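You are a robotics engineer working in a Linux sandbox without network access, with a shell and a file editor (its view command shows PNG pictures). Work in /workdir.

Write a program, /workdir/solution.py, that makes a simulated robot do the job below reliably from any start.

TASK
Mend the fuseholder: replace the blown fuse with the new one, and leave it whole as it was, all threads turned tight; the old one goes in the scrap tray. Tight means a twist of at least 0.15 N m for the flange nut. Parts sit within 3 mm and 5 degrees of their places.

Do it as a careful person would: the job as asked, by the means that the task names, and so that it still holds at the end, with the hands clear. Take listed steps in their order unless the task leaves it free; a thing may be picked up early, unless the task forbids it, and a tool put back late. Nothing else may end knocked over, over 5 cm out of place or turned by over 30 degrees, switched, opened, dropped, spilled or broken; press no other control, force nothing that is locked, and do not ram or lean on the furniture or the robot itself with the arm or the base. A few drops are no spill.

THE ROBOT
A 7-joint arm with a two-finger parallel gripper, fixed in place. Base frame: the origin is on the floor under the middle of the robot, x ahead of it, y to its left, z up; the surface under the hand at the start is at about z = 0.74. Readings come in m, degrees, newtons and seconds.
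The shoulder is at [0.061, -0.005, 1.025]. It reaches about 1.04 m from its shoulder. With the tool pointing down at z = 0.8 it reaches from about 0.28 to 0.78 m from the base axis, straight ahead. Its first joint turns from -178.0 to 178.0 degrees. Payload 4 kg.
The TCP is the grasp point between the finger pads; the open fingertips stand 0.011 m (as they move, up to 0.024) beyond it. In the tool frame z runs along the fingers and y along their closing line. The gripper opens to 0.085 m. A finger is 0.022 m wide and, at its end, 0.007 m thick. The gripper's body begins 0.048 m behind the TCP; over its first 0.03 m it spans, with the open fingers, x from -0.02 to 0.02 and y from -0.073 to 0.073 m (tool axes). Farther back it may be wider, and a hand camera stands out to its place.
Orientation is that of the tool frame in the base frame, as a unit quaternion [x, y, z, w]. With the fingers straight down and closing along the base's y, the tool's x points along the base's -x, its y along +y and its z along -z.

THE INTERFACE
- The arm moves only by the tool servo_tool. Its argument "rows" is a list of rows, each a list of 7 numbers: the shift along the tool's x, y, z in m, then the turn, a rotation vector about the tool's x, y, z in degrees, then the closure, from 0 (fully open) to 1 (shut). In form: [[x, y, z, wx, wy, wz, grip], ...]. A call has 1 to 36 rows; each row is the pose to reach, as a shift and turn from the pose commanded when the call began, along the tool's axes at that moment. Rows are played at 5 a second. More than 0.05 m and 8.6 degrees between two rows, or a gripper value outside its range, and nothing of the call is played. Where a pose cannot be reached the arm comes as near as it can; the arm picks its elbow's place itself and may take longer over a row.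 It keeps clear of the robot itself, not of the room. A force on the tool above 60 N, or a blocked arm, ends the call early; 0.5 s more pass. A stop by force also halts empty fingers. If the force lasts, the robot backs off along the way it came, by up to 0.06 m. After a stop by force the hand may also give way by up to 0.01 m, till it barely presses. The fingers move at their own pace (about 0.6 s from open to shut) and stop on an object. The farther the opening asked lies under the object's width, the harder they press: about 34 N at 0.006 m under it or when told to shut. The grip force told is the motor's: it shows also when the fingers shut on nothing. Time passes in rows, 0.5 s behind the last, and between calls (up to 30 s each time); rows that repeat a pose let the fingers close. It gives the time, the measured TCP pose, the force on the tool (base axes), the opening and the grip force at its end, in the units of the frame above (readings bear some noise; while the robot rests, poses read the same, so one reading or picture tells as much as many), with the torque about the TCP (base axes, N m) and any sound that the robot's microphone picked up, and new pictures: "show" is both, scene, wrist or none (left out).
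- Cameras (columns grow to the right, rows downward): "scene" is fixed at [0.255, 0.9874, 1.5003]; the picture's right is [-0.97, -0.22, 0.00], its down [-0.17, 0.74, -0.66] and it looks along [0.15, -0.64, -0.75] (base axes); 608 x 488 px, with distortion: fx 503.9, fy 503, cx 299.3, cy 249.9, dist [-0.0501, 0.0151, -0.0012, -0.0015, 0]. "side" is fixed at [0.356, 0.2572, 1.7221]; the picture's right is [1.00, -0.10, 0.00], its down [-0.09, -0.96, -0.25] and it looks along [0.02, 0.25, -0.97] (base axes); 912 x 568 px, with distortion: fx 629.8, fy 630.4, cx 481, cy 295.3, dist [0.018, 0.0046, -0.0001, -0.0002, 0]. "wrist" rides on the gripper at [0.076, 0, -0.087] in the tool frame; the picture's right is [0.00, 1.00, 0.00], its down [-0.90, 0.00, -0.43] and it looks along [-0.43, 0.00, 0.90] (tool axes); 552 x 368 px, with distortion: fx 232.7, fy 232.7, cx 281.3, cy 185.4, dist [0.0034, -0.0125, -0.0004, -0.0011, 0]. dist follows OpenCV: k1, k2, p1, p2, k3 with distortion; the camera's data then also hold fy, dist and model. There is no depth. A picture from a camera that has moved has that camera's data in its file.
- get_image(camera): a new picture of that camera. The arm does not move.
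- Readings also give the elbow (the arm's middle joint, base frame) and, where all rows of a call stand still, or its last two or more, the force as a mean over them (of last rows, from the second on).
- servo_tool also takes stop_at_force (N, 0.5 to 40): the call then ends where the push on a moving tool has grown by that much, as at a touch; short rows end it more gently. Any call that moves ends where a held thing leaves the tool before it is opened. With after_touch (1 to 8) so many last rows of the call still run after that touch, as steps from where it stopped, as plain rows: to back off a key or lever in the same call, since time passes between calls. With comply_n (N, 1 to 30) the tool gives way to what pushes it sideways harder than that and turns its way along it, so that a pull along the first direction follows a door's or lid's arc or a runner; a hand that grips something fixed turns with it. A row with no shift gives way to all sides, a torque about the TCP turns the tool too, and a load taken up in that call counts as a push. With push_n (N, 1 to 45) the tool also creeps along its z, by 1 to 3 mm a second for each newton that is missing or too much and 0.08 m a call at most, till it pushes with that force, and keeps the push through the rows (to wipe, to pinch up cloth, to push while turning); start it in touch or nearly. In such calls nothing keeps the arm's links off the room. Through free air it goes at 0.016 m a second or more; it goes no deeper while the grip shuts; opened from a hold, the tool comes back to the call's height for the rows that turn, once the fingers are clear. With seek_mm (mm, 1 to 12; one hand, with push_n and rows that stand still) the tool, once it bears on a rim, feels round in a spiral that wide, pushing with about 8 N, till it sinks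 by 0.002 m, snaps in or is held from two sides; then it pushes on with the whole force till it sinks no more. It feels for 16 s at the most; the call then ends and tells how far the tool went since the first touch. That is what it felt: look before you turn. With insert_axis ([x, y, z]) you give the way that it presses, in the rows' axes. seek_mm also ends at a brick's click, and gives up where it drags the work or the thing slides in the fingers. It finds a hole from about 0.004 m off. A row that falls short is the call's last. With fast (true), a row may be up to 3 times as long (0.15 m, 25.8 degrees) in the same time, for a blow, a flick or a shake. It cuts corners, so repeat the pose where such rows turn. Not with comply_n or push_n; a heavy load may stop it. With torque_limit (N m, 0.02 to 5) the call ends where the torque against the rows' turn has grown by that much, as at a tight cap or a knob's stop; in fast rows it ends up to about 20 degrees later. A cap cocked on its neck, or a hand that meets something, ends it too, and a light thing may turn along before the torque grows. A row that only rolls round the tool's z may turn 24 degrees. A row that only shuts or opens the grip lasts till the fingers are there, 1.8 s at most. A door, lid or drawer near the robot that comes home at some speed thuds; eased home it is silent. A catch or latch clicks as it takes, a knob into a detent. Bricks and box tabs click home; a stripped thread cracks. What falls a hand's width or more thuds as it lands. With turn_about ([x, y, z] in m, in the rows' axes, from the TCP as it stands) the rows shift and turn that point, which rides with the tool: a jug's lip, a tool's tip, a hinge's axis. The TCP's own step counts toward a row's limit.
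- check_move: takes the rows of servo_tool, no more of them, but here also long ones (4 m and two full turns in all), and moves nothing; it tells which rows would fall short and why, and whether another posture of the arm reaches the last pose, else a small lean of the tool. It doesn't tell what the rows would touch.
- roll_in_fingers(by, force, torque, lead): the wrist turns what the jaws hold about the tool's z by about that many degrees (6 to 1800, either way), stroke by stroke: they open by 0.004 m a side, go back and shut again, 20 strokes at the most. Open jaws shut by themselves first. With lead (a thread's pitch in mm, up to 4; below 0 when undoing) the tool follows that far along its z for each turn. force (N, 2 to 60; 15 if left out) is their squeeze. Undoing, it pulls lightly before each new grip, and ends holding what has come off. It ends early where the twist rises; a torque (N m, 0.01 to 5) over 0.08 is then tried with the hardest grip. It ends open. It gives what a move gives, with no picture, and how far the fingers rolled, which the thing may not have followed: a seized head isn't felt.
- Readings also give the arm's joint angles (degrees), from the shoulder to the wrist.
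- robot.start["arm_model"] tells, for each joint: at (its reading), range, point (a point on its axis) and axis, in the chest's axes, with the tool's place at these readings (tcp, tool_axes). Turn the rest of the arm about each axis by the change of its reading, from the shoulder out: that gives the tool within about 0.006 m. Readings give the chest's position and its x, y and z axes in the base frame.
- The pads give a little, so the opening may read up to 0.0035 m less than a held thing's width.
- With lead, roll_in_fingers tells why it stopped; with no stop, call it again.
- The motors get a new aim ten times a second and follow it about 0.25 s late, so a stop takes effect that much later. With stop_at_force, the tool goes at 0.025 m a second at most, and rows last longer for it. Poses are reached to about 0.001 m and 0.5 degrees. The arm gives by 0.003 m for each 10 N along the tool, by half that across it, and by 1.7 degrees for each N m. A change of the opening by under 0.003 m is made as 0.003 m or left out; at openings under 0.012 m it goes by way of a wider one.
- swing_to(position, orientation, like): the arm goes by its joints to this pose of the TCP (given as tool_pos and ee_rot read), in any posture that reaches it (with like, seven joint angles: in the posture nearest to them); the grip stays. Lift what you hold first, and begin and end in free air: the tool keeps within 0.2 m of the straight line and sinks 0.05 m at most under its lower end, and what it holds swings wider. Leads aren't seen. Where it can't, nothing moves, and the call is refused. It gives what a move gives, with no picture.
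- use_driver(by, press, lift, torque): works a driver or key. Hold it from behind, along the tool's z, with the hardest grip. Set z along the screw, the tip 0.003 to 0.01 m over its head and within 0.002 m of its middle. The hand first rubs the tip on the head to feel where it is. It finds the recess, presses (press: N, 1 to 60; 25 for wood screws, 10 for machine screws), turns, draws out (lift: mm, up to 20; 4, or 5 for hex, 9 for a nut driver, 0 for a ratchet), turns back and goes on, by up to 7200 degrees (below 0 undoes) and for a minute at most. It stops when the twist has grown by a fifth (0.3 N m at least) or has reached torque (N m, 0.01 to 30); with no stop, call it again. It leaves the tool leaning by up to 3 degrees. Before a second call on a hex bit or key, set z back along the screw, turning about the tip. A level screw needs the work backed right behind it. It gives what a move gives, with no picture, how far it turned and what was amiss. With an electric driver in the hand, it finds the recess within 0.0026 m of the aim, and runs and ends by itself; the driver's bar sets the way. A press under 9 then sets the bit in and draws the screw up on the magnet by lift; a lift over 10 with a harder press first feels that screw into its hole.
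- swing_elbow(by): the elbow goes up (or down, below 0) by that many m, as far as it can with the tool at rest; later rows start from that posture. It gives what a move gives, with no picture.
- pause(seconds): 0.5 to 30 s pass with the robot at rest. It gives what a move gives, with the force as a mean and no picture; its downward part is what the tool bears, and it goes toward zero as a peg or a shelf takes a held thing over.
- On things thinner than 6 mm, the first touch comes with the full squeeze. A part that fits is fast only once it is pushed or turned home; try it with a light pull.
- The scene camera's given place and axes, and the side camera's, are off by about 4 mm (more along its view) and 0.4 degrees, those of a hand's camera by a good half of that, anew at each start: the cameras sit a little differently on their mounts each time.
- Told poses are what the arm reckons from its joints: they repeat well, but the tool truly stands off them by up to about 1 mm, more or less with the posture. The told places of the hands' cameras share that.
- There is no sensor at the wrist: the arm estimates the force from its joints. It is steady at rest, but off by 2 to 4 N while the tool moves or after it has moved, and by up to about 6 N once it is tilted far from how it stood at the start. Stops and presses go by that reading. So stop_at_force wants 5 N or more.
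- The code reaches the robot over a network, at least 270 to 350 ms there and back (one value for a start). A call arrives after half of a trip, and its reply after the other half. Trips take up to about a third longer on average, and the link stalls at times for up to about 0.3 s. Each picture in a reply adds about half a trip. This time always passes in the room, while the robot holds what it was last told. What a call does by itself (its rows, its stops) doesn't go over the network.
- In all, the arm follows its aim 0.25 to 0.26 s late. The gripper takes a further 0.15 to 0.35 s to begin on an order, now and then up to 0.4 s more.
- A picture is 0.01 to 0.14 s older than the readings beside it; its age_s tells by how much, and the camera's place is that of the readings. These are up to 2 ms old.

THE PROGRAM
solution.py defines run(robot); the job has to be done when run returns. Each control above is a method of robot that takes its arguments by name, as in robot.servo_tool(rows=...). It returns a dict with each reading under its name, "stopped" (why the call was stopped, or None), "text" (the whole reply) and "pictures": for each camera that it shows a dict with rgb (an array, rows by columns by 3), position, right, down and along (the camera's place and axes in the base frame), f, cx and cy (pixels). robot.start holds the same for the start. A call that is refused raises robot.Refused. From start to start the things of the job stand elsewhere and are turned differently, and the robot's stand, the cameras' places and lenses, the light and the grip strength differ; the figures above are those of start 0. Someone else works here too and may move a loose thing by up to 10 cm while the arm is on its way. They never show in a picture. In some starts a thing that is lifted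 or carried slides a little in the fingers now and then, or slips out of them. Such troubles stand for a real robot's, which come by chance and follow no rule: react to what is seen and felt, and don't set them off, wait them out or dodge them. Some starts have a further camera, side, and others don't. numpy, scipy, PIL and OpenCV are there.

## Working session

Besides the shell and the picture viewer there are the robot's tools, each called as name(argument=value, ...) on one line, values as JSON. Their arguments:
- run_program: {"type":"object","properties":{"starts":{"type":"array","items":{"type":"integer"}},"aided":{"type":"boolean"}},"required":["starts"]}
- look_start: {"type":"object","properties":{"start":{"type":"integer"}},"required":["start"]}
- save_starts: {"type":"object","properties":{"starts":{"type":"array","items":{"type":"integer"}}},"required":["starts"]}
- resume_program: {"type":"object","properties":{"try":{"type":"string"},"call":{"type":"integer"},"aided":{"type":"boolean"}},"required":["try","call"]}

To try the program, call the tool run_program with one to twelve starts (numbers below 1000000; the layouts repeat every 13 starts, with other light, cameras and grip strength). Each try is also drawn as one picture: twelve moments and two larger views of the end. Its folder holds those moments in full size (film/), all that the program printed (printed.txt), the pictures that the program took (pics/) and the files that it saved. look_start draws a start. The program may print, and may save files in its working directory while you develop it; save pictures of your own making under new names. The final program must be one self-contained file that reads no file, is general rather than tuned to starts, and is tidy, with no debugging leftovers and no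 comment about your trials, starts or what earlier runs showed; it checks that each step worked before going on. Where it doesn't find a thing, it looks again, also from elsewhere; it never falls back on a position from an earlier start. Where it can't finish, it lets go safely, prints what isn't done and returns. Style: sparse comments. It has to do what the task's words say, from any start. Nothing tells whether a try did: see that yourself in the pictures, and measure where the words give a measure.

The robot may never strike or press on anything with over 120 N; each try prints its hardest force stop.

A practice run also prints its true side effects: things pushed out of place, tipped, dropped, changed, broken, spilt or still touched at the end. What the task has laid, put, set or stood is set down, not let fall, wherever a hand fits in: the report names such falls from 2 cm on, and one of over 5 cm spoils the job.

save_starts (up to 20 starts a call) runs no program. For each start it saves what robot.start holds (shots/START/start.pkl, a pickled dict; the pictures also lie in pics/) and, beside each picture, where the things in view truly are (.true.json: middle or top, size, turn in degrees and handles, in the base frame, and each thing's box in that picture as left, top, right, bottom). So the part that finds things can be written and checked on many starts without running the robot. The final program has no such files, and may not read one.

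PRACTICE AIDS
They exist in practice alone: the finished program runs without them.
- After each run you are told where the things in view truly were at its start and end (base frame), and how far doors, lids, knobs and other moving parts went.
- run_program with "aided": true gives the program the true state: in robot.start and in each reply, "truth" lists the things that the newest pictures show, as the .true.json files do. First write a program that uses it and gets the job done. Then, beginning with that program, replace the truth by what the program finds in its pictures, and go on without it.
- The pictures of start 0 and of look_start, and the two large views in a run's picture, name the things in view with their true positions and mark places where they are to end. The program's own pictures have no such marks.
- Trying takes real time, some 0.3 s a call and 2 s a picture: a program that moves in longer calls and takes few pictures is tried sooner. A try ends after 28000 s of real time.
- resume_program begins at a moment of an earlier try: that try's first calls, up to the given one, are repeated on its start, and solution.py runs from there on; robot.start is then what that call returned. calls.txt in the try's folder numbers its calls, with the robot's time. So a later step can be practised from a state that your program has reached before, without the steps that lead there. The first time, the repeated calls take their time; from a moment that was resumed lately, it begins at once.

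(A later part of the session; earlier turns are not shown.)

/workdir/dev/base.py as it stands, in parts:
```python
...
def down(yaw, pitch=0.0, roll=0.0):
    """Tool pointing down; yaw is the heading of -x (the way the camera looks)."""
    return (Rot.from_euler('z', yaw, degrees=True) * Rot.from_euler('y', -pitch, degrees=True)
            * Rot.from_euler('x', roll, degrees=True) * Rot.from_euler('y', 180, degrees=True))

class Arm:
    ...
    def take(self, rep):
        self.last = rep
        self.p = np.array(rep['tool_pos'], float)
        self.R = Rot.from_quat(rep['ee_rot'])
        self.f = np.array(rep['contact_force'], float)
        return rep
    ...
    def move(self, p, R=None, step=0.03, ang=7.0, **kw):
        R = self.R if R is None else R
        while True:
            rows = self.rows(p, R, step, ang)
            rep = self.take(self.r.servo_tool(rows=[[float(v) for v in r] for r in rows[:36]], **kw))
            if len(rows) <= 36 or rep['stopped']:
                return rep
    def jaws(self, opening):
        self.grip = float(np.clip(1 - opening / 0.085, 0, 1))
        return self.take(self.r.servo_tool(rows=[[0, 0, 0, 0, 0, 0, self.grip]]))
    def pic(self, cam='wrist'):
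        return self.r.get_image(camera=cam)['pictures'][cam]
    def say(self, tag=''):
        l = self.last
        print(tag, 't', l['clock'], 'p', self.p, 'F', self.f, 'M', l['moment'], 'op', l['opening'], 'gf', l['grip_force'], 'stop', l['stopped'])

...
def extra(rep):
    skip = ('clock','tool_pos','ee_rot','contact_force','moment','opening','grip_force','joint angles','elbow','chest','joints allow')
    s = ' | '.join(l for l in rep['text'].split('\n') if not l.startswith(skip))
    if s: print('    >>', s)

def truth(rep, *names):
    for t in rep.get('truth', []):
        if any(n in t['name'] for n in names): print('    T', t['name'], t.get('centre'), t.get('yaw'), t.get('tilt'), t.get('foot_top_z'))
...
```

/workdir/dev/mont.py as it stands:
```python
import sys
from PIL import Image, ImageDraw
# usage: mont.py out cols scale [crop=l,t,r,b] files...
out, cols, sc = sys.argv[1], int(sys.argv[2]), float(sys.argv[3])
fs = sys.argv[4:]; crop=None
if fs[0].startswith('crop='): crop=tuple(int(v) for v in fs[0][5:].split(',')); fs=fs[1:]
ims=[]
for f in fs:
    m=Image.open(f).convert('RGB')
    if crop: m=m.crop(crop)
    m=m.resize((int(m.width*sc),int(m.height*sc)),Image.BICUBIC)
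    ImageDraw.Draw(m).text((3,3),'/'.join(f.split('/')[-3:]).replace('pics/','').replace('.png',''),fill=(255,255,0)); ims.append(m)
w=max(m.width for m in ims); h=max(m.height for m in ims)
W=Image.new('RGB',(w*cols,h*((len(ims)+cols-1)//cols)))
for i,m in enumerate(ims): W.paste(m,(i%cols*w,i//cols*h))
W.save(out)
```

```bash
cd /workdir; d=$(ls -d runs/* | tail -1); cut -c1-220 $d/printed.txt; ls $d/pics | grep png; tail -1 $d/calls.txt
```

```text
[{'name': 'new fuse', 'centre': [0.316, 0.624, 0.747], 'size': [0.082, 0.022, 0.014], 'yaw': -154.0, 'tilt': 0, 'foot_top_z': [0.74, 0.754]}, {'name': 'flange nut', 'centre': [0.413, 0.485, 0.784], 'size': [0.014, 0.014,
 t 2.7 p [0.4351 0.4634 0.8606] F [1.  0.9 0.7] M [-0.11, 0.02, 0.03] op 0.0853 gf 0.1 stop None
 t 4.1 p [0.4347 0.463  0.8598] F [0.  1.3 0.4] M [-0.21, -0.03, 0.02] op 0.0651 gf 0.1 stop None
 t 5.9 p [0.4352 0.4632 0.7973] F [0.6 0.2 0.3] M [0.0, 0.13, 0.08] op 0.0651 gf 0.1 stop None
 t 6.9 p [0.435  0.4633 0.7974] F [0.6 0.2 0.3] M [0.03, 0.13, 0.08] op 0.0651 gf 0.1 stop None
dict_keys(['stopped', 'text', 'clock', 'tool_pos', 'ee_rot', 'contact_force', 'moment', 'opening', 'grip_force', 'joint angles', 'elbow', "joints allow a turn about the tool's z of", 'chest position', 'chest axes', 'trut
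 t 8.4 p [0.4351 0.4633 0.7976] F [0.3 2.  2.1] M [-0.02, 0.14, 0.07] op 0.0433 gf 18.7 stop None
    >> mean force: [0.53, 0.63, 0.78]
 t 9.9 p [0.4351 0.4633 0.7976] F [0.3 3.  2.4] M [-0.01, 0.11, 0.06] op 0.0433 gf 33.7 stop None
    >> mean force: [0.25, 2.9, 2.46]
pull t 11.3 p [0.4351 0.4633 0.7976] F [ 1.   4.  -0.8] M [0.02, 0.1, 0.05] op 0.0433 gf 32.8 stop None
    >> mean force: [1.06, 3.95, -0.77]
pull t 12.7 p [0.4351 0.4633 0.7976] F [ 1.7  4.9 -3.9] M [0.06, 0.06, 0.06] op 0.0433 gf 32.9 stop None
    >> mean force: [1.77, 4.93, -3.86]
pull t 14.1 p [0.4353 0.4624 0.8027] F [ 0.3  0.6 -0.6] M [0.04, 0.01, -0.07] op 0.0433 gf 32.6 stop None
    >> mean force: [0.06, 1.07, 0.07] | heard: pop
pull t 15.5 p [0.4354 0.4628 0.8045] F [ 0.6  0.9 -0.9] M [-0.04, 0.06, -0.11] op 0.0433 gf 32.9 stop None
    >> mean force: [0.57, 0.91, -0.79]
pull t 16.9 p [0.4352 0.4625 0.8067] F [ 0.5  1.3 -1.2] M [-0.06, 0.05, -0.1] op 0.0433 gf 32.8 stop None
    >> mean force: [0.52, 1.25, -1.18]
pull t 18.3 p [0.4349 0.4626 0.8088] F [ 0.3  0.8 -0.4] M [-0.05, 0.01, -0.07] op 0.0433 gf 32.7 stop None
    >> mean force: [0.35, 0.77, -0.39]
pull t 19.7 p [0.4352 0.4625 0.8106] F [ 0.1  0.4 -0.3] M [-0.04, -0.04, -0.09] op 0.0433 gf 32.6 stop None
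    >> mean force: [0.14, 0.47, -0.23]
pull t 21.1 p [0.4351 0.4625 0.8123] F [ 0.3  0.3 -0.4] M [-0.01, 0.03, -0.08] op 0.0433 gf 32.6 stop None
    >> mean force: [0.32, 0.3, -0.39]
 t 22.7 p [0.4347 0.4636 0.8513] F [-0.4 -0.5 -1.4] M [0.12, -0.03, -0.08] op 0.0433 gf 32.9 stop None
    T amber cover [0.435, 0.463, 0.837] -45.0 0 [0.819, 0.855]
 t 24.9 p [0.35   0.3774 0.8496] F [-0.1  0.6 -1. ] M [0.05, 0.02, 0.23] op 0.0433 gf 33.0 stop None
    T amber cover [0.35, 0.377, 0.836] -45.0 0 [0.818, 0.854]
 t 26.6 p [0.3509 0.3785 0.7852] F [-0.2 -0.1 -0.5] M [0.04, -0.02, 0.05] op 0.0433 gf 32.7 stop None
 t 28.9 p [0.3503 0.3784 0.7723] F [ 0.5 -0.4  1.8] M [0.22, 0.01, 0.1] op 0.0433 gf 33.2 stop stopped in row 7: the force on the tool changed by as much as was asked; the commanded pose now lies on the row's line, as fa
    >> stopped in row 7: the force on the tool changed by as much as was asked; the commanded pose now lies on the row's line, as far along as the tool got
 t 30.3 p [0.3503 0.3784 0.7723] F [ 0.5 -0.3  1.2] M [0.19, -0.01, 0.12] op 0.0651 gf 0.1 stop None
 t 31.7 p [0.3502 0.3779 0.8603] F [-0.4 -0.6 -0.3] M [0.11, -0.21, -0.04] op 0.0651 gf 0.1 stop None
    T amber cover [0.35, 0.378, 0.758] -45.0 0 [0.74, 0.776]
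look t 33.8 p [0.4457 0.4521 0.8187] F [-0.4 -0.9 -0.3] M [0.14, -0.09, 0.02] op 0.0651 gf 0.0 stop None
look t 36.0 p [0.4314 0.4669 0.8227] F [ 1.4 -1.2  1.1] M [0.04, 0.12, -0.11] op 0.0651 gf 0.0 stop None
look t 38.2 p [0.4326 0.4648 0.855 ] F [-0.4 -0.6 -0.8] M [0.2, -0.1, -0.12] op 0.0651 gf 0.1 stop None
look t 42.1 p [0.4369 0.4635 0.8557] F [-0.8 -0.7 -0.9] M [0.23, -0.09, -0.06] op 0.0651 gf 0.1 stop None
look t 43.7 p [0.4205 0.4488 0.8106] F [-0.7  0.5 -0.1] M [0.15, -0.17, 0.07] op 0.0651 gf 0.1 stop None
look t 45.6 p [0.4159 0.4441 0.8039] F [ 1.9 -0.7 -0.1] M [0.36, 0.25, 0.17] op 0.0651 gf 0.0 stop None
look t 47.6 p [0.4362 0.463  0.8547] F [-0.4 -0.2  0.2] M [0.22, -0.08, 0.02] op 0.0651 gf 0.1 stop None
look t 51.5 p [0.4348 0.4643 0.8566] F [ 0.  -0.2  0.3] M [0.08, 0.11, 0.08] op 0.0651 gf 0.0 stop None
000_scene.png
000_side.png
000_wrist.png
005_wrist.png
018_scene.png
018_wrist.png
019_scene.png
019_wrist.png
024_scene.png
024_wrist.png
026_wrist.png
028_wrist.png
031_wrist.png
033_wrist.png
036_wrist.png
038_wrist.png
040_wrist.png
043_wrist.png
36 51.8 s get_image
```

```bash
cd /workdir; P=runs/003_start0/pics; python3 dev/mont.py /tmp/m.png 3 2.0 crop=120,30,440,300 $P/026_wrist.png $P/028_wrist.png $P/036_wrist.png $P/038_wrist.png $P/018_wrist.png $P/024_wrist.png
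```

```text
(no output)
```

View /tmp/m.png

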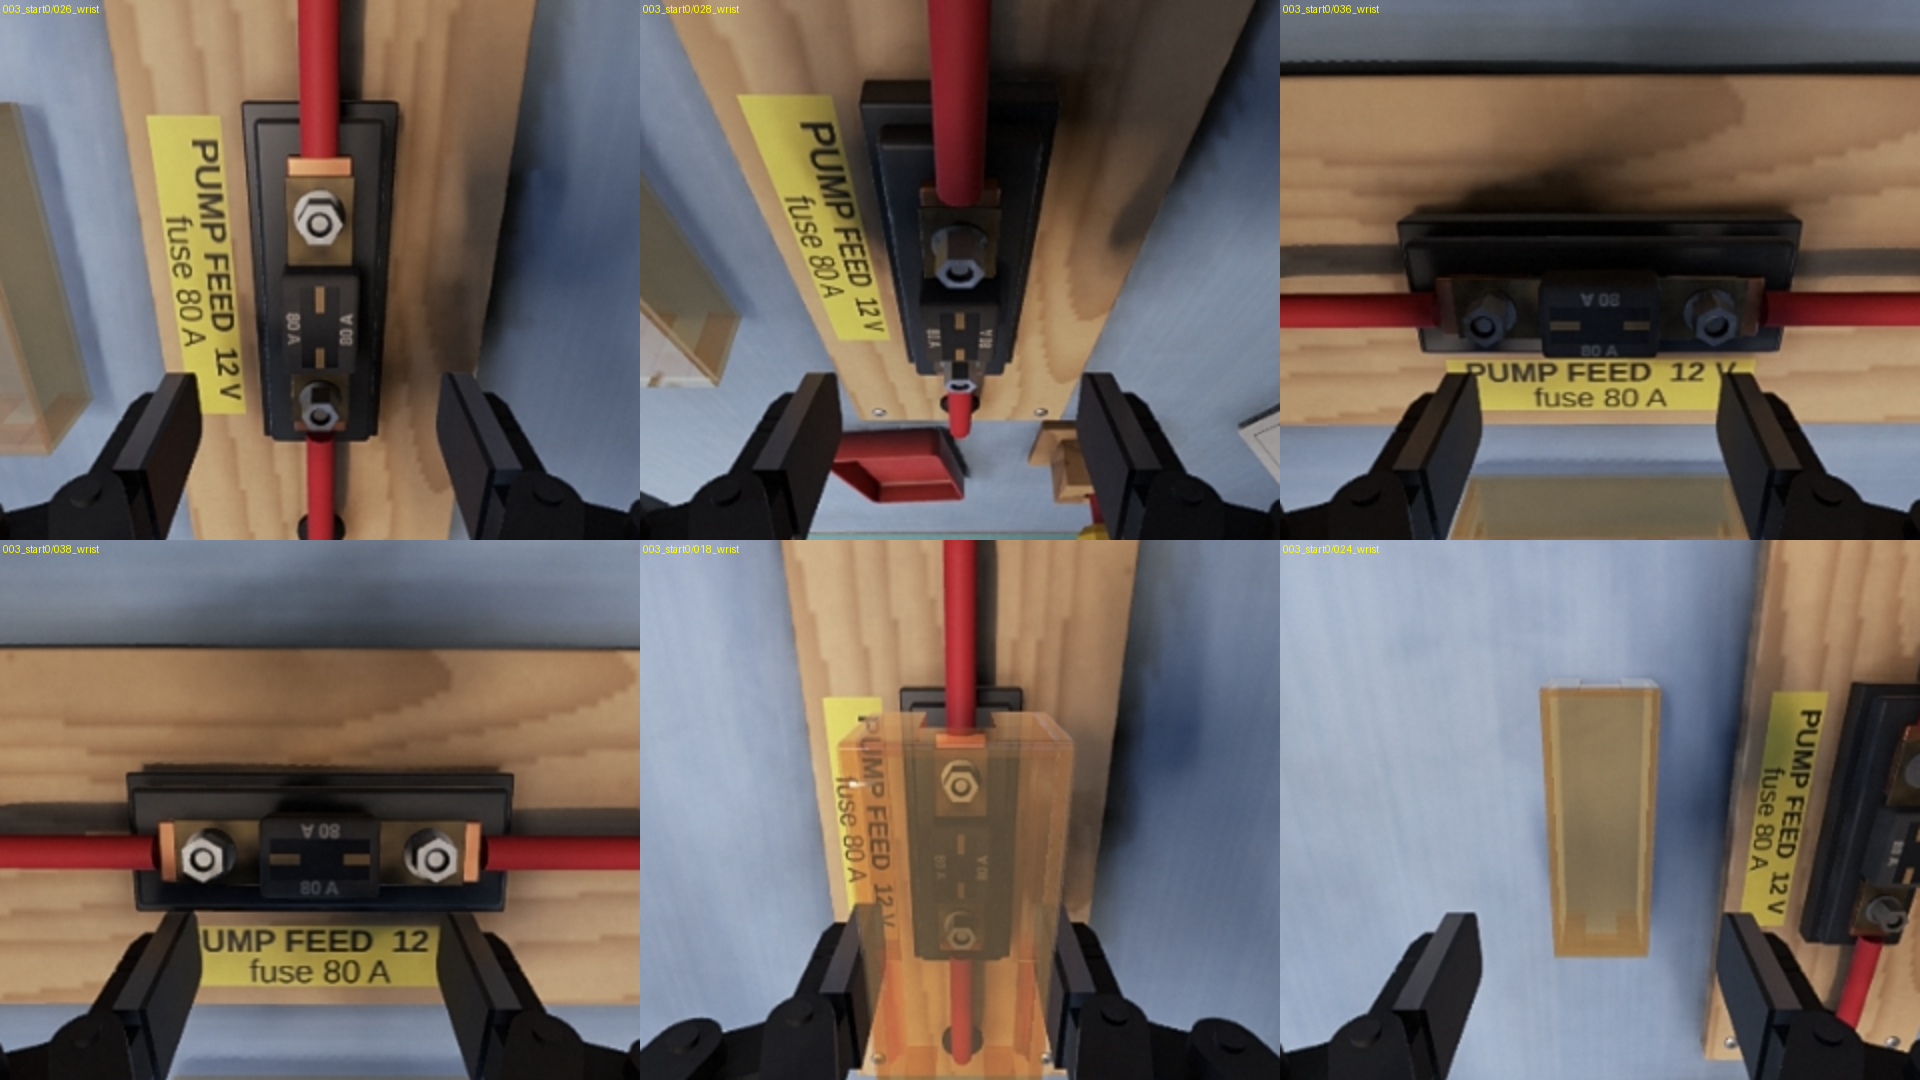

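```bash
cd /workdir; cat dev/base.py > solution.py; cat >> solution.py <<'EOF'

def run(robot):
    a = Arm(robot)
    H = np.array([0.435, 0.463, 0.0])
    Z = np.array([0,0,1.0])
    U = np.array([0.7071,-0.7071,0]); V = np.array([0.7071,0.7071,0])
    R = down(-45)
    a.grip = 1-0.065/0.085
    P = H - 0.10*V - 0.12*U
    a.move(P + 0.85*Z, R)
    for op in (0.0, 0.012, 0.022, 0.043):
        a.jaws(op)
        a.move(P + 0.775*Z, R)
        a.move(P + 0.75*Z, R, step=0.002, stop_at_force=6); a.say('touch table %g' % op)
        a.take(robot.servo_tool(rows=[[0,0,0.002,0,0,0,a.grip]]*3)); a.say('  more')
        a.move(P + 0.785*Z, R)
    a.jaws(0.0)
    a.move(P + 0.85*Z, R)
    for name, Q, z in (('board', H + 0.04*V + 0.08*U, 0.785), ('fuse', H, 0.82), ('nut', H-0.031*U, 0.82), ('base', H+0.022*V, 0.82)):
        a.move(Q + 0.84*Z, R)
        a.move(Q + z*Z, R)
        a.move(Q + 0.76*Z, R, step=0.002, stop_at_force=6); a.say('touch ' + name)
        a.take(robot.servo_tool(rows=[[0,0,0.002,0,0,0,a.grip]]*3)); a.say('  more')
        a.move(Q + 0.84*Z, R)
    N = H - 0.031*U
    a.jaws(0.02)
    a.move(N + 0.83*Z, R)
    a.move(N + 0.806*Z, R, step=0.004, stop_at_force=6); a.say('at nut')
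    a.move(N + 0.806*Z, R, show='wrist'); a.say('at nut')
    a.jaws(0.0); a.say('grip'); a.pic()
    a.take(robot.roll_in_fingers(by=-120, force=40, torque=1.0, lead=-1.0)); a.say('roll'); extra(a.last)
    truth(robot.get_image(camera='wrist'), 'nut', 'blown')
EOF
```

```text
(no output)
```

resume_program(try="003_start0", call=36, aided=true)

```text
start 0: the program ran to its end; ended at 156 s after 51 calls; force stops 0; side effects: none; picture: runs/004_start0/film.png
truly, at the start (base frame, m): new fuse middle [0.316, 0.624, 0.747], turned -154.0 degrees; flange nut middle [0.413, 0.485, 0.784], turned -45.0 degrees; flange nut middle [0.457, 0.441, 0.784], turned -45.0 degrees; amber cover middle [0.435, 0.463, 0.783], turned -45.0 degrees; blown fuse middle [0.435, 0.463, 0.781], turned -45.0 degrees; scrap tray top [0.588, 0.244, 0.744], turned -36.0 degrees; nut driver middle [0.661, 0.371, 0.807], turned -45.0 degrees; scrap tray middle [0.588, 0.244, 0.751], turned -36.0 degrees
truly, at the end (base frame, m): new fuse middle [0.316, 0.624, 0.747], turned -154.0 degrees; flange nut middle [0.413, 0.485, 0.784], turned -15.0 degrees; flange nut middle [0.457, 0.441, 0.784], turned -45.0 degrees; amber cover middle [0.35, 0.378, 0.758], turned -45.0 degrees; blown fuse middle [0.435, 0.463, 0.781], turned -45.0 degrees; scrap tray top [0.588, 0.244, 0.744], turned -36.0 degrees; nut driver middle [0.661, 0.371, 0.807], turned -45.0 degrees; scrap tray middle [0.588, 0.244, 0.751], turned -36.0 degrees; leaflet middle [0.684, 0.691, 0.873], turned -60.0 degrees
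7625] F [-0.2 -0.2  1.6] M [0.2, 0.0, 0.09] op 0.0433 gf 0.4 stop stopped in row 10: the force on the tool changed by as much as was asked; the commanded pose now lies on the row's line, as far along as the tool got
  more t 83.4 p [0.2795 0.4777 0.7625] F [-0.3 -0.7  4.6] M [0.11, 0.02, 0.09] op 0.0433 gf 0.2 stop None
touch board t 93.8 p [0.5193 0.4352 0.7792] F [ 0.6 -0.5  1.9] M [0.23, 0.11, 0.23] op 0.0 gf 27.6 stop stopped in row 7: the force on the tool changed by as much as was asked; the commanded pose now lies on the row's line, as far along as the tool got
  more t 95.2 p [0.5194 0.4353 0.7792] F [-0.1 -1.1  4.2] M [0.22, 0.16, 0.24] op 0.0 gf 27.3 stop None
touch fuse t 101.3 p [0.4341 0.4634 0.8125] F [ 0.1 -0.2  1. ] M [0.09, -0.04, 0.14] op 0.0 gf 27.2 stop stopped in row 7: the force on the tool changed by as much as was asked; the commanded pose now lies on the row's line, as far along as the tool got
  more t 102.7 p [0.4341 0.4634 0.8124] F [-0.6 -1.2  3.8] M [0.07, 0.0, 0.13] op 0.0 gf 24.3 stop None
touch nut t 108.0 p [0.4125 0.4846 0.8133] F [-0.6  0.2  1.7] M [-0.02, -0.01, 0.14] op 0.0 gf 23.7 stop stopped in row 7: the force on the tool changed by as much as was asked; the commanded pose now lies on the row's line, as far along as the tool got
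  more t 109.4 p [0.4126 0.4848 0.8132] F [-1.  -0.3  4.1] M [-0.02, -0.02, 0.14] op 0.0 gf 24.2 stop None
touch base t 115.5 p [0.45   0.4782 0.806 ] F [0.1 0.1 1.4] M [0.0, 0.13, 0.12] op 0.0 gf 27.4 stop stopped in row 11: the force on the tool changed by as much as was asked; the commanded pose now lies on the row's line, as far along as the tool got
  more t 116.9 p [0.4501 0.4784 0.806 ] F [-0.2 -0.3  3.6] M [-0.04, 0.15, 0.1] op 0.0 gf 27.3 stop None
at nut t 123.0 p [0.4136 0.4847 0.8053] F [0.4 0.  0.5] M [-0.05, 0.03, 0.23] op 0.0199 gf 0.0 stop None
at nut t 124.0 p [0.4138 0.4851 0.8069] F [ 0.9  0.  -0.2] M [0.01, 0.16, 0.12] op 0.0199 gf 0.2 stop None
grip t 125.6 p [0.4133 0.485  0.8068] F [-0.1 -1.1  0.7] M [0.06, 0.17, 0.14] op 0.0115 gf 33.4 stop None
roll t 155.6 p [0.414  0.4847 0.8085] F [-0.3 -0.3  0.6] M [0.11, 0.06, 0.06] op 0.0181 gf 0.0 stop None
    >> mean force: [-0.2, -0.33, 0.6] | fingers rolled: -120.0 | strokes: 4
    T flange nut [0.413, 0.485, 0.784] -15.0 0 [0.778, 0.789]
    T flange nut [0.457, 0.441, 0.784] -45.0 0 [0.778, 0.789]
    T blown fuse [0.435, 0.463, 0.781] -45.0 0 [0.774, 0.788]
    T nut driver [0.661, 0.371, 0.807] -45.0 0 [0.748, 0.866]
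```

```bash
cd /workdir; d=$(ls -d runs/* | tail -1); cut -c1-130 $d/printed.txt | head -12; ls $d/pics | grep png; tail -8 $d/calls.txt
```

```text
touch table 0 t 59.8 p [0.2791 0.4769 0.7642] F [ 0.7 -0.2 -0.1] M [0.03, 0.04, 0.01] op 0.0 gf 25.6 stop stopped in row 9: the fo
  more t 61.2 p [0.2796 0.4774 0.7642] F [ 0.  -1.1  3.1] M [-0.03, 0.06, 0.02] op 0.0 gf 25.3 stop None
touch table 0.012 t 67.1 p [0.2802 0.4778 0.7646] F [-0.7 -0.9  0.5] M [0.2, -0.17, 0.16] op 0.012 gf 0.2 stop stopped in row 8: t
  more t 68.5 p [0.2802 0.4779 0.7646] F [-1.3 -0.2  3.3] M [0.18, -0.13, 0.16] op 0.012 gf 0.0 stop None
touch table 0.022 t 74.4 p [0.2793 0.478  0.7645] F [0.5 0.4 0.2] M [-0.02, 0.01, 0.02] op 0.0221 gf 0.2 stop stopped in row 9: th
  more t 75.8 p [0.2793 0.4781 0.7645] F [0.  1.1 2.9] M [-0.05, 0.04, 0.0] op 0.0221 gf 0.2 stop None
touch table 0.043 t 82.0 p [0.2794 0.4775 0.7625] F [-0.2 -0.2  1.6] M [0.2, 0.0, 0.09] op 0.0433 gf 0.4 stop stopped in row 10: t
  more t 83.4 p [0.2795 0.4777 0.7625] F [-0.3 -0.7  4.6] M [0.11, 0.02, 0.09] op 0.0433 gf 0.2 stop None
touch board t 93.8 p [0.5193 0.4352 0.7792] F [ 0.6 -0.5  1.9] M [0.23, 0.11, 0.23] op 0.0 gf 27.6 stop stopped in row 7: the forc
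  more t 95.2 p [0.5194 0.4353 0.7792] F [-0.1 -1.1  4.2] M [0.22, 0.16, 0.24] op 0.0 gf 27.3 stop None
touch fuse t 101.3 p [0.4341 0.4634 0.8125] F [ 0.1 -0.2  1. ] M [0.09, -0.04, 0.14] op 0.0 gf 27.2 stop stopped in row 7: the for
  more t 102.7 p [0.4341 0.4634 0.8124] F [-0.6 -1.2  3.8] M [0.07, 0.0, 0.13] op 0.0 gf 24.3 stop None
045_wrist.png
103_wrist.png
106_wrist.png
109_wrist.png
80 119.5 s servo_tool
81 120.9 s servo_tool
82 123.0 s servo_tool
83 124.0 s servo_tool
84 125.6 s servo_tool
85 125.9 s get_image
86 155.6 s roll_in_fingers
87 155.9 s get_image
```

```bash
cd /workdir; cat dev/base.py > solution.py; cat >> solution.py <<'EOF'

def run(robot):
    a = Arm(robot)
    a.grip = 1-0.018/0.085
    for by in (-40, -60, -360, -720, -720, -720, -720):
        a.take(robot.roll_in_fingers(by=by, force=40, torque=1.0, lead=-1.0)); a.say('roll %d' % by); extra(a.last)
        print(a.last['ee_rot'], a.last['joint angles'])
        truth(robot.get_image(camera='wrist'), 'flange')
        if a.last['grip_force'] > 3: break
EOF
```

```text
(no output)
```

resume_program(try="004_start0", call=86, aided=true)

```text
start 0: the program ran to its end; ended at 192 s after 6 calls; force stops 0; side effects: none; picture: runs/005_start0/film.png
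truly, at the start (base frame, m): new fuse middle [0.316, 0.624, 0.747], turned -154.0 degrees; flange nut middle [0.413, 0.485, 0.784], turned -45.0 degrees; flange nut middle [0.457, 0.441, 0.784], turned -45.0 degrees; amber cover middle [0.435, 0.463, 0.783], turned -45.0 degrees; blown fuse middle [0.435, 0.463, 0.781], turned -45.0 degrees; scrap tray top [0.588, 0.244, 0.744], turned -36.0 degrees; nut driver middle [0.661, 0.371, 0.807], turned -45.0 degrees; scrap tray middle [0.588, 0.244, 0.751], turned -36.0 degrees
truly, at the end (base frame, m): new fuse middle [0.316, 0.624, 0.747], turned -154.0 degrees; flange nut middle [0.413, 0.485, 0.784], turned 82.0 degrees; flange nut middle [0.457, 0.441, 0.784], turned -45.0 degrees; amber cover middle [0.35, 0.378, 0.758], turned -45.0 degrees; blown fuse middle [0.435, 0.463, 0.781], turned -45.0 degrees; scrap tray top [0.588, 0.244, 0.744], turned -36.0 degrees; nut driver middle [0.661, 0.371, 0.807], turned -45.0 degrees; scrap tray middle [0.588, 0.244, 0.751], turned -36.0 degrees; leaflet middle [0.684, 0.691, 0.873], turned -60.0 degrees
roll -40 t 161.6 p [0.4122 0.4861 0.8093] F [-0.3  1.5  0.3] M [0.27, 0.2, 0.13] op 0.016 gf 0.1 stop None
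    >> mean force: [-0.26, 1.42, 0.12] | fingers rolled: -40.0 | strokes: 1
[0.057, 0.998, -0.001, -0.004] [40.3, 56.1, -29.2, 68.1, 26.8, 62.5, 102.7]
    T flange nut [0.413, 0.485, 0.784] 24.0 0 [0.779, 0.789]
    T flange nut [0.457, 0.441, 0.784] -45.0 0 [0.778, 0.789]
roll -60 t 168.7 p [0.4126 0.4839 0.8094] F [-0.1  1.6 -0.4] M [0.11, 0.08, 0.04] op 0.016 gf 0.1 stop None
    >> mean force: [-0.1, 0.6, -0.17] | fingers rolled: -60.0 | strokes: 1
[-0.449, 0.894, 0.002, -0.002] [34.8, 59.4, -42.3, 68.6, 39.0, 66.0, 155.4]
    T flange nut [0.413, 0.485, 0.784] 83.0 0 [0.779, 0.789]
    T flange nut [0.457, 0.441, 0.784] -45.0 0 [0.778, 0.789]
roll -360 t 191.3 p [0.4141 0.482  0.8133] F [1.3 0.5 0.4] M [0.09, 0.2, 0.05] op 0.0 gf 27.1 stop the grip shut on nothing
    >> mean force: [1.45, 0.55, 2.21] | fingers rolled: 0.0 | strokes: 0 | stopped: the grip shut on nothing
[0.897, 0.442, 0.003, 0.0] [53.0, 51.4, -1.2, 70.1, 1.2, 58.2, -1.9]
    T flange nut [0.413, 0.485, 0.784] 82.0 0 [0.779, 0.789]
    T flange nut [0.457, 0.441, 0.784] -45.0 0 [0.778, 0.789]
```

```bash
cd /workdir; d=$(ls -d runs/* | tail -1); cut -c1-200 $d/printed.txt | head -20; ls $d/pics | grep png; tail -8 $d/calls.txt
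```

```text
roll -40 t 161.6 p [0.4122 0.4861 0.8093] F [-0.3  1.5  0.3] M [0.27, 0.2, 0.13] op 0.016 gf 0.1 stop None
    >> mean force: [-0.26, 1.42, 0.12] | fingers rolled: -40.0 | strokes: 1
[0.057, 0.998, -0.001, -0.004] [40.3, 56.1, -29.2, 68.1, 26.8, 62.5, 102.7]
    T flange nut [0.413, 0.485, 0.784] 24.0 0 [0.779, 0.789]
    T flange nut [0.457, 0.441, 0.784] -45.0 0 [0.778, 0.789]
roll -60 t 168.7 p [0.4126 0.4839 0.8094] F [-0.1  1.6 -0.4] M [0.11, 0.08, 0.04] op 0.016 gf 0.1 stop None
    >> mean force: [-0.1, 0.6, -0.17] | fingers rolled: -60.0 | strokes: 1
[-0.449, 0.894, 0.002, -0.002] [34.8, 59.4, -42.3, 68.6, 39.0, 66.0, 155.4]
    T flange nut [0.413, 0.485, 0.784] 83.0 0 [0.779, 0.789]
    T flange nut [0.457, 0.441, 0.784] -45.0 0 [0.778, 0.789]
roll -360 t 191.3 p [0.4141 0.482  0.8133] F [1.3 0.5 0.4] M [0.09, 0.2, 0.05] op 0.0 gf 27.1 stop the grip shut on nothing
    >> mean force: [1.45, 0.55, 2.21] | fingers rolled: 0.0 | strokes: 0 | stopped: the grip shut on nothing
[0.897, 0.442, 0.003, 0.0] [53.0, 51.4, -1.2, 70.1, 1.2, 58.2, -1.9]
    T flange nut [0.413, 0.485, 0.784] 82.0 0 [0.779, 0.789]
    T flange nut [0.457, 0.441, 0.784] -45.0 0 [0.778, 0.789]
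112_wrist.png
115_wrist.png
118_wrist.png
85 125.9 s get_image
86 155.6 s roll_in_fingers
87 161.6 s roll_in_fingers
88 161.9 s get_image
89 168.7 s roll_in_fingers
90 169.0 s get_image
91 191.3 s roll_in_fingers
92 191.6 s get_image
```

```bash
cd /workdir; cat dev/base.py > solution.py; cat >> solution.py <<'EOF'

def run(robot):
    a = Arm(robot)
    cp, cR = a.p.copy(), a.R
    def go(p, R, n=None, hold=0, tag=''):
        nonlocal cp, cR
        d = cR.inv().apply(p - cp); w = (cR.inv()*R).as_rotvec(degrees=True)
        n = n or max(1, int(np.ceil(max(np.linalg.norm(d)/0.03, np.linalg.norm(w)/7))))
        rows = [[*(d*k/n), *(w*k/n), 0.0] for k in range(1, n+1)]
        rows += [rows[-1]]*hold
        a.take(robot.servo_tool(rows=rows))
        mv = (p-cp)*1000
        cp, cR = p.copy(), R
        print(tag, 'mv', mv.round(1), 'err', ((a.p-cp)*1000).round(1), (a.R*cR.inv()).as_rotvec(degrees=True).round(2), 'F', a.f, a.last['moment'])
    P = np.array([0.435, 0.463, 0.85]); R = down(-45)
    go(P, R); go(P, R); go(P, R, hold=5)
    for d in ([0,0,-.01],[0,0,0.001],[0,0,0.001],[0,0,-0.001],[0,0,-0.0003],[0,0,-0.0003],[.001,0,0],[.0003,0,0],[.0003,0,0],[-.0003,0,0],[0,.001,0],[0,-.001,0],[0,0,.01],[0,0,-.01],[0,0,.01],[0,0,-.01],[0.1,0,0],[-0.1,0,0],[0.1,0,0],[-0.1,0,0]):
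        P = P + d; go(P, R)
    go(P, R); go(P, R)
    for y in (-15,-75,-15,-75,-135,-225,-285,-45):
        go(P, down(y), tag='yaw %d'%y); print('     ', a.last['joint angles'])
EOF
```

```text
(no output)
```

run_program(starts=[0], aided=true)

```text
start 0: the program ran to its end; ended at 52 s after 33 calls; force stops 0; side effects: none; picture: runs/006_start0/film.png
truly, at the start (base frame, m): new fuse middle [0.316, 0.624, 0.747], turned -154.0 degrees; flange nut middle [0.413, 0.485, 0.784], turned -45.0 degrees; flange nut middle [0.457, 0.441, 0.784], turned -45.0 degrees; amber cover middle [0.435, 0.463, 0.783], turned -45.0 degrees; blown fuse middle [0.435, 0.463, 0.781], turned -45.0 degrees; scrap tray top [0.588, 0.244, 0.744], turned -36.0 degrees; nut driver middle [0.661, 0.371, 0.807], turned -45.0 degrees; scrap tray middle [0.588, 0.244, 0.751], turned -36.0 degrees
truly, at the end (base frame, m): new fuse middle [0.316, 0.624, 0.747], turned -154.0 degrees; flange nut middle [0.413, 0.485, 0.784], turned -45.0 degrees; flange nut middle [0.457, 0.441, 0.784], turned -45.0 degrees; amber cover middle [0.435, 0.463, 0.783], turned -45.0 degrees; blown fuse middle [0.435, 0.463, 0.781], turned -45.0 degrees; scrap tray top [0.588, 0.244, 0.744], turned -36.0 degrees; nut driver middle [0.661, 0.371, 0.807], turned -45.0 degrees; scrap tray middle [0.588, 0.244, 0.751], turned -36.0 degrees; leaflet middle [0.684, 0.691, 0.873], turned -60.0 degrees
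7, 0.09]
 mv [-0.3  0.   0. ] err [-0.4 -0.1 -0.1] [-0.11  0.04 -0.13] F [ 0.3 -0.5  0.2] [0.07, 0.08, 0.08]
 mv [0. 1. 0.] err [-0.7  0.  -0.2] [-0.11  0.04 -0.13] F [-0.2 -0.5 -0.3] [0.12, -0.02, 0.06]
 mv [ 0. -1.  0.] err [-0.2 -0.3 -0.5] [-0.11  0.04 -0.13] F [ 0.3 -0.4 -0.1] [0.05, 0.09, 0.08]
 mv [ 0.  0. 10.] err [-0.5 -0.7  0.2] [-0.11  0.04 -0.13] F [ 0.3  0.  -0.5] [0.06, 0.07, -0.01]
 mv [  0.   0. -10.] err [-0.1  0.3 -0.2] [-0.11  0.04 -0.13] F [0.1 0.2 0.2] [-0.01, 0.03, 0.09]
 mv [ 0.  0. 10.] err [-0.3 -0.2  0.6] [-0.11  0.04 -0.13] F [0.5 0.3 0. ] [0.02, 0.14, -0.1]
 mv [  0.   0. -10.] err [ 0.2 -0.1 -0.5] [-0.17  0.19 -0.13] F [ 0.4 -1.   1.7] [0.18, 0.04, 0.12]
 mv [100.   0.   0.] err [ 0.3 -0.4  0.5] [-0.06  0.15 -0.03] F [-1.3 -0.2  0.2] [0.09, -0.11, 0.11]
 mv [-100.    0.    0.] err [-0.4  0.1 -0.2] [-0.04 -0.11 -0.13] F [ 0.   0.1 -0.6] [0.1, -0.07, 0.21]
 mv [100.   0.   0.] err [-0.8 -0.5 -0.3] [-0.12  0.3  -0.03] F [-0.5  0.2 -1. ] [-0.04, -0.07, 0.01]
 mv [-100.    0.    0.] err [-0.4 -0.2  0.3] [-0.04 -0.11 -0.13] F [ 1.2 -0.7  0.7] [0.18, 0.17, 0.07]
 mv [0. 0. 0.] err [-0.1 -0.2 -0.1] [-0.11  0.04 -0.13] F [ 1.2 -0.5  0.5] [0.19, 0.13, 0.09]
 mv [0. 0. 0.] err [-0.2 -0.2  0. ] [-0.11  0.04 -0.13] F [ 1.1 -0.5  0.5] [0.22, 0.13, 0.09]
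yaw -15 mv [0. 0. 0.] err [ 0.3 -0.6  0.1] [ 0.1  -0.13 -0.06] F [-0.2  0.2  0.3] [0.02, -0.15, 0.0]
      [42.2, 50.9, -17.9, 68.4, 15.6, 62.8, 104.0]
yaw -75 mv [0. 0. 0.] err [-1.   0.4  0.4] [ 0.05  0.25 -0.3 ] F [ 0.1 -0.7  0.7] [0.09, -0.01, -0.05]
      [49.4, 49.6, -2.7, 68.6, 2.1, 62.1, 52.5]
yaw -15 mv [0. 0. 0.] err [-0.7  0.2 -0.1] [ 0.08 -0.24 -0.06] F [ 0.9 -1.1 -0.9] [0.31, 0.08, 0.06]
      [42.2, 50.9, -18.1, 68.6, 15.8, 62.7, 103.7]
yaw -75 mv [0. 0. 0.] err [ 0.1 -0.2 -0.4] [-0.02  0.16 -0.05] F [0.  0.5 0.2] [0.0, 0.15, 0.09]
      [49.2, 49.7, -3.2, 68.5, 2.7, 62.1, 52.5]
yaw -135 mv [0. 0. 0.] err [-0.4  0.2 -0.3] [-0.04  0.11 -0.23] F [-0.7 -0.6 -0.6] [0.24, -0.07, -0.02]
      [56.1, 49.5, 10.7, 69.0, -9.2, 62.3, 0.0]
yaw -225 mv [0. 0. 0.] err [-0.1  0.1 -0.6] [ 0.04  0.11 -0.03] F [ 0.9 -1.1 -0.3] [0.35, 0.21, 0.07]
      [66.8, 52.3, 33.5, 69.7, -28.6, 66.2, -77.2]
yaw -285 mv [0. 0. 0.] err [ 0.2  0.1 -0.2] [-0.09 -0.07 -0.11] F [-0.2  0.2 -1.1] [0.12, 0.02, 0.02]
      [72.0, 55.2, 45.7, 70.0, -38.6, 69.9, -131.4]
yaw -45 mv [0. 0. 0.] err [-0.4 -0.4 -0.1] [ 0.38 -0.03 59.25] F [ 0.4 -0.6  0.3] [0.2, 0.1, 0.14]
      [81.3, 83.2, 104.7, 70.8, -88.5, 106.2, -175.2]
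```

```bash
cd /workdir; d=$(ls -d runs/* | tail -1); cut -c1-200 $d/printed.txt | head -18
```

```text
 mv [ -48.5  214.6 -183. ] err [0.3 0.  0.8] [-0.11  0.04 -0.13] F [0.4 0.6 1.2] [-0.09, 0.01, 0.03]
 mv [0. 0. 0.] err [-0.4  0.2  0.2] [-0.11  0.04 -0.13] F [0.6 0.9 0.4] [-0.14, 0.03, 0.09]
 mv [0. 0. 0.] err [-0.4  0.3  0.2] [-0.11  0.04 -0.13] F [0.6 0.9 0.5] [-0.14, 0.03, 0.08]
 mv [  0.   0. -10.] err [-0.1 -0.5 -0.3] [-0.17  0.19 -0.13] F [0.8 0.6 0.8] [-0.11, 0.12, 0.27]
 mv [0. 0. 1.] err [ 0.  -0.4  0.4] [-0.11  0.04 -0.13] F [0.7 0.3 0.8] [-0.04, 0.13, 0.2]
 mv [0. 0. 1.] err [-0.2 -0.4  0. ] [-0.11  0.04 -0.13] F [ 0.7 -0.3  0.4] [0.06, 0.09, 0.16]
 mv [ 0.  0. -1.] err [ 0.1 -0.4  0.1] [-0.11  0.04 -0.13] F [ 0.2 -0.5  0.2] [0.14, 0.06, 0.18]
 mv [ 0.   0.  -0.3] err [ 0.1 -0.4  0.5] [-0.11  0.04 -0.13] F [ 0.2 -0.5  0.2] [0.14, 0.05, 0.19]
 mv [ 0.   0.  -0.3] err [-0.1 -0.5 -0.4] [-0.11  0.04 -0.13] F [-0.2 -1.1  0.3] [0.2, 0.01, 0.19]
 mv [1. 0. 0.] err [-0.1 -0.2 -0.1] [-0.11  0.04 -0.13] F [ 0.4 -0.6  0.1] [0.09, 0.09, 0.09]
 mv [0.3 0.  0. ] err [-0.4 -0.2 -0.1] [-0.11  0.04 -0.13] F [ 0.3 -0.5  0.1] [0.08, 0.09, 0.07]
 mv [0.3 0.  0. ] err [-0.7 -0.2 -0.1] [-0.11  0.04 -0.13] F [ 0.2 -0.6  0.2] [0.08, 0.07, 0.09]
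 mv [-0.3  0.   0. ] err [-0.4 -0.1 -0.1] [-0.11  0.04 -0.13] F [ 0.3 -0.5  0.2] [0.07, 0.08, 0.08]
 mv [0. 1. 0.] err [-0.7  0.  -0.2] [-0.11  0.04 -0.13] F [-0.2 -0.5 -0.3] [0.12, -0.02, 0.06]
 mv [ 0. -1.  0.] err [-0.2 -0.3 -0.5] [-0.11  0.04 -0.13] F [ 0.3 -0.4 -0.1] [0.05, 0.09, 0.08]
 mv [ 0.  0. 10.] err [-0.5 -0.7  0.2] [-0.11  0.04 -0.13] F [ 0.3  0.  -0.5] [0.06, 0.07, -0.01]
 mv [  0.   0. -10.] err [-0.1  0.3 -0.2] [-0.11  0.04 -0.13] F [0.1 0.2 0.2] [-0.01, 0.03, 0.09]
 mv [ 0.  0. 10.] err [-0.3 -0.2  0.6] [-0.11  0.04 -0.13] F [0.5 0.3 0. ] [0.02, 0.14, -0.1]
```

```bash
cd /workdir; cat > dev/base.py <<'EOF'
import numpy as np, cv2, pickle
from scipy.spatial.transform import Rotation as Rot
np.set_printoptions(precision=4, suppress=True)
Z = np.array([0, 0, 1.0])

def down(yaw, pitch=0.0):
    return Rot.from_euler('ZY', [yaw, 180 - pitch], degrees=True)

def heading(deg):
    return np.array([np.cos(np.radians(deg)), np.sin(np.radians(deg)), 0.0])

def wrap(a, period=360.0):
    return (a + period / 2) % period - period / 2

class Arm:
    def __init__(self, robot):
        self.r = robot
        self.read(robot.start)
        self.grip = float(np.clip(1 - self.opening / 0.0853, 0, 1)) if self.last['grip_force'] < 5 else 1.0
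        self.p = self.pos.copy()
        ahead = -self.rot.apply([1, 0, 0])
        yaw = np.degrees(np.arctan2(ahead[1], ahead[0]))
        az = np.degrees(np.arctan2(self.p[1], self.p[0]))
        guess = az - 180 + self.last['joint angles'][6]
        self.yaw, self.pitch = guess + wrap(yaw - guess), float(np.degrees(np.arcsin(ahead[2])))
        self.R = down(self.yaw, self.pitch)
    def read(self, rep):
        self.last = rep
        self.pos = np.array(rep['tool_pos'], float)
        self.rot = Rot.from_quat(rep['ee_rot'])
        self.f = np.array(rep['contact_force'], float)
        self.opening = rep['opening']
        return rep
    def play(self, poses, **kw):
        """poses: list of (p, yaw, pitch, grip)"""
        rows = []
        for p, yaw, pitch, g in poses:
            w = (self.R.inv() * down(yaw, pitch)).as_rotvec(degrees=True)
            rows.append([float(v) for v in (*self.R.inv().apply(p - self.p), *w, g)])
        rep = self.read(self.r.servo_tool(rows=rows, **kw))
        p, yaw, pitch, self.grip = poses[-1]
        if rep['stopped'] or 'push_n' in kw:
            ahead = -self.rot.apply([1, 0, 0])
            y = np.degrees(np.arctan2(ahead[1], ahead[0]))
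            if abs(yaw - self.yaw) > 1e-6: yaw = yaw + wrap(y - yaw)
            d = p - self.p
            if 'push_n' in kw: p = self.pos.copy()
            elif np.linalg.norm(d) > 1e-6:
                p = self.p + d * np.clip((self.pos - self.p) @ d / (d @ d), 0, 1)
        self.p, self.yaw, self.pitch = np.array(p, float), yaw, pitch
        self.R = down(yaw, pitch)
        return rep
    def move(self, p=None, yaw=None, pitch=0.0, step=0.03, ang=8.0, hold=0, **kw):
        p = self.p if p is None else np.array(p, float)
        yaw = self.yaw if yaw is None else yaw
        a, b = np.r_[self.p, self.yaw, self.pitch], np.r_[p, yaw, pitch]
        n = max(1, int(np.ceil(max(np.linalg.norm((b - a)[:3]) / step, np.linalg.norm((b - a)[3:]) / ang))))
        poses = [a + (b - a) * k / n for k in range(1, n + 1)] + [b] * hold
        poses = [(q[:3], q[3], q[4], self.grip) for q in poses]
        for i in range(0, len(poses), 21):
            rep = self.play(poses[i:i + 21], **kw)
            if rep['stopped']: break
        return rep
    def jaws(self, opening, **kw):
        return self.play([(self.p, self.yaw, self.pitch, float(np.clip(1 - opening / 0.085, 0, 1)))], **kw)
    def pic(self, cam='wrist'):
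        self.shot = self.r.get_image(camera=cam)
        return self.shot['pictures'][cam]
    def say(self, tag=''):
        l = self.last
        yerr = (self.rot * self.R.inv()).as_rotvec(degrees=True)[2]
        print(tag, 't', l['clock'], 'p', self.pos, 'err', ((self.pos - self.p) * 1000).round(1), 'yaw %.1f%+.1f' % (self.yaw, yerr), 'F', self.f, 'Mz', l['moment'][2], 'op', l['opening'], 'gf', l['grip_force'], ('STOP ' + l['stopped'][:60]) if l['stopped'] else '', extra(l))

def extra(rep):
    skip = ('clock','tool_pos','ee_rot','contact_force','moment','opening','grip_force','joint angles','elbow','chest','joints allow','mean force', 'stopped in row')
    return ' | '.join(l for l in rep['text'].split('\n') if not l.startswith(skip))

def truth(rep, *names):
    for t in rep.get('truth', []):
        if any(n in t['name'] for n in names): print('    T', t['name'], t.get('centre'), t.get('yaw'), t.get('tilt'), t.get('foot_top_z'))

def G(op): return float(np.clip(1 - op / 0.085, 0, 1))
EOF
cat dev/base.py > solution.py; cat >> solution.py <<'EOF'

def run(robot):
    a = Arm(robot)
    H = np.array([0.435, 0.463, 0.0]); U = heading(-45)
    N = H - 0.031*U
    e = -0.005
    at = lambda yaw, z: N + e*heading(yaw) + z*Z
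    a.move(at(-75, 0.84), -75)
    a.jaws(0.017)
    z = 0.806
    a.move(at(-75, z), -75, step=0.01); a.say('down')
    for k in range(18):
        a.jaws(0.0); a.say('grip')
        a.play([(at(y, z + (y+75)/360*0.001), y, 0, 1.0) for y in np.linspace(-75, -15, 9)[1:]]); a.say('   turn')
        z += 0.001/6
        if k % 6 == 0 or k == 17:
            a.pic(); truth(a.shot, 'flange')
        a.play([(a.p, a.yaw, 0, G(0.016))] + [(at(y, z), y, 0, G(0.016)) for y in np.linspace(-15, -75, 9)[1:]])
EOF
```

```text
(no output)
```

resume_program(try="003_start0", call=36, aided=true)

```text
start 0: the program ran to its end; ended at 185 s after 61 calls; force stops 0; side effects: none; picture: runs/007_start0/film.png
truly, at the start (base frame, m): new fuse middle [0.316, 0.624, 0.747], turned -154.0 degrees; flange nut middle [0.413, 0.485, 0.784], turned -45.0 degrees; flange nut middle [0.457, 0.441, 0.784], turned -45.0 degrees; amber cover middle [0.435, 0.463, 0.783], turned -45.0 degrees; blown fuse middle [0.435, 0.463, 0.781], turned -45.0 degrees; scrap tray top [0.588, 0.244, 0.744], turned -36.0 degrees; nut driver middle [0.661, 0.371, 0.807], turned -45.0 degrees; scrap tray middle [0.588, 0.244, 0.751], turned -36.0 degrees
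truly, at the end (base frame, m): new fuse middle [0.316, 0.624, 0.747], turned -154.0 degrees; flange nut middle [0.413, 0.485, 0.787], turned -45.0 degrees; amber cover middle [0.35, 0.378, 0.758], turned -45.0 degrees; blown fuse middle [0.435, 0.463, 0.781], turned -45.0 degrees; scrap tray top [0.588, 0.244, 0.744], turned -36.0 degrees; nut driver middle [0.661, 0.371, 0.807], turned -45.0 degrees; scrap tray middle [0.588, 0.244, 0.751], turned -36.0 degrees; leaflet middle [0.684, 0.691, 0.873], turned -60.0 degrees
p [0.4081 0.486  0.808 ] err [-0.2 -0.2  0.5] yaw -15.0-0.1 F [3.5 0.6 2.7] Mz -0.12 op 0.0101 gf 33.7  
grip t 123.6 p [0.4123 0.4899 0.808 ] err [0.5 0.2 0.5] yaw -75.0+0.1 F [1.4 0.  2.3] Mz 0.03 op 0.0101 gf 34.4  
   turn t 126.0 p [0.4082 0.4858 0.808 ] err [-0.1 -0.4  0.3] yaw -15.0+0.1 F [3.9 1.2 2. ] Mz -0.04 op 0.0101 gf 33.7  
grip t 130.4 p [0.4122 0.4902 0.8079] err [0.4 0.5 0.2] yaw -75.0-0.0 F [2.2 1.4 1.6] Mz -0.05 op 0.0101 gf 34.0  
   turn t 132.8 p [0.4081 0.4858 0.8079] err [-0.2 -0.4  0.1] yaw -15.0-0.1 F [2.  1.8 1.8] Mz 0.08 op 0.0101 gf 33.9  
grip t 137.9 p [0.4124 0.4896 0.808 ] err [ 0.6 -0.1  0.2] yaw -75.0-0.0 F [3.1 0.8 1.4] Mz -0.05 op 0.0101 gf 34.0  
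   turn t 140.3 p [0.4085 0.4858 0.8081] err [ 0.2 -0.4  0.1] yaw -15.0+0.1 F [3.7 0.4 1.1] Mz 0.01 op 0.0101 gf 33.1  
grip t 144.7 p [0.4125 0.4894 0.8078] err [ 0.7 -0.3 -0.2] yaw -75.0-0.1 F [ 3.1  0.3 -0.8] Mz 0.06 op 0.0101 gf 33.8  
   turn t 147.1 p [0.4088 0.4857 0.808 ] err [ 0.5 -0.5 -0.2] yaw -15.0+0.3 F [3.2 0.4 0.8] Mz -0.1 op 0.0101 gf 33.9  
    T flange nut [0.413, 0.485, 0.786] 15.0 0 [0.781, 0.791]
    T flange nut [0.457, 0.441, 0.784] -45.0 0 [0.778, 0.789]
grip t 151.7 p [0.4124 0.4892 0.8083] err [ 0.6 -0.5  0.1] yaw -75.0-0.2 F [ 3.3  0.7 -1.3] Mz 0.01 op 0.0101 gf 34.0  
   turn t 154.1 p [0.4088 0.4859 0.8086] err [ 0.5 -0.3  0.3] yaw -15.0-0.1 F [ 3.8 -0.4  1.2] Mz 0.04 op 0.0101 gf 33.7  
grip t 158.6 p [0.4124 0.4895 0.8076] err [ 0.6 -0.2 -0.7] yaw -75.0-0.2 F [2.4 0.5 0.2] Mz -0.02 op 0.0101 gf 34.2  
   turn t 161.0 p [0.4086 0.4859 0.8077] err [ 0.3 -0.3 -0.8] yaw -15.0+0.3 F [3.4 2.  0.7] Mz -0.04 op 0.0101 gf 33.8  
grip t 165.3 p [0.4123 0.4896 0.8084] err [ 0.5 -0.1 -0.1] yaw -75.0+0.1 F [2.9 1.8 0.8] Mz 0.03 op 0.0101 gf 33.7  
   turn t 167.8 p [0.4086 0.4858 0.8083] err [ 0.3 -0.4 -0.4] yaw -15.0+0.3 F [ 3.1 -0.1  0. ] Mz -0.03 op 0.0101 gf 33.7  
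grip t 172.1 p [0.4122 0.4896 0.8082] err [ 0.4 -0.1 -0.5] yaw -75.0-0.0 F [2.9 1.5 0.7] Mz 0.09 op 0.0101 gf 33.7  
   turn t 174.5 p [0.4084 0.486  0.8081] err [ 0.1 -0.2 -0.7] yaw -15.0-0.2 F [3.3 0.4 0.8] Mz 0.06 op 0.0101 gf 33.3  
grip t 178.9 p [0.4124 0.4897 0.809 ] err [ 0.6 -0.   0.2] yaw -75.0-0.0 F [1.8 0.7 0.9] Mz 0.01 op 0.0101 gf 33.6  
   turn t 181.5 p [0.4084 0.4859 0.809 ] err [ 0.1 -0.3  0. ] yaw -15.0+0.2 F [ 4.2  2.  -0.4] Mz 0.11 op 0.0101 gf 33.7  
    T flange nut [0.413, 0.485, 0.787] -45.0 0 [0.781, 0.792]
    T flange nut [0.457, 0.441, 0.784] -45.0 0 [0.778, 0.789]
```

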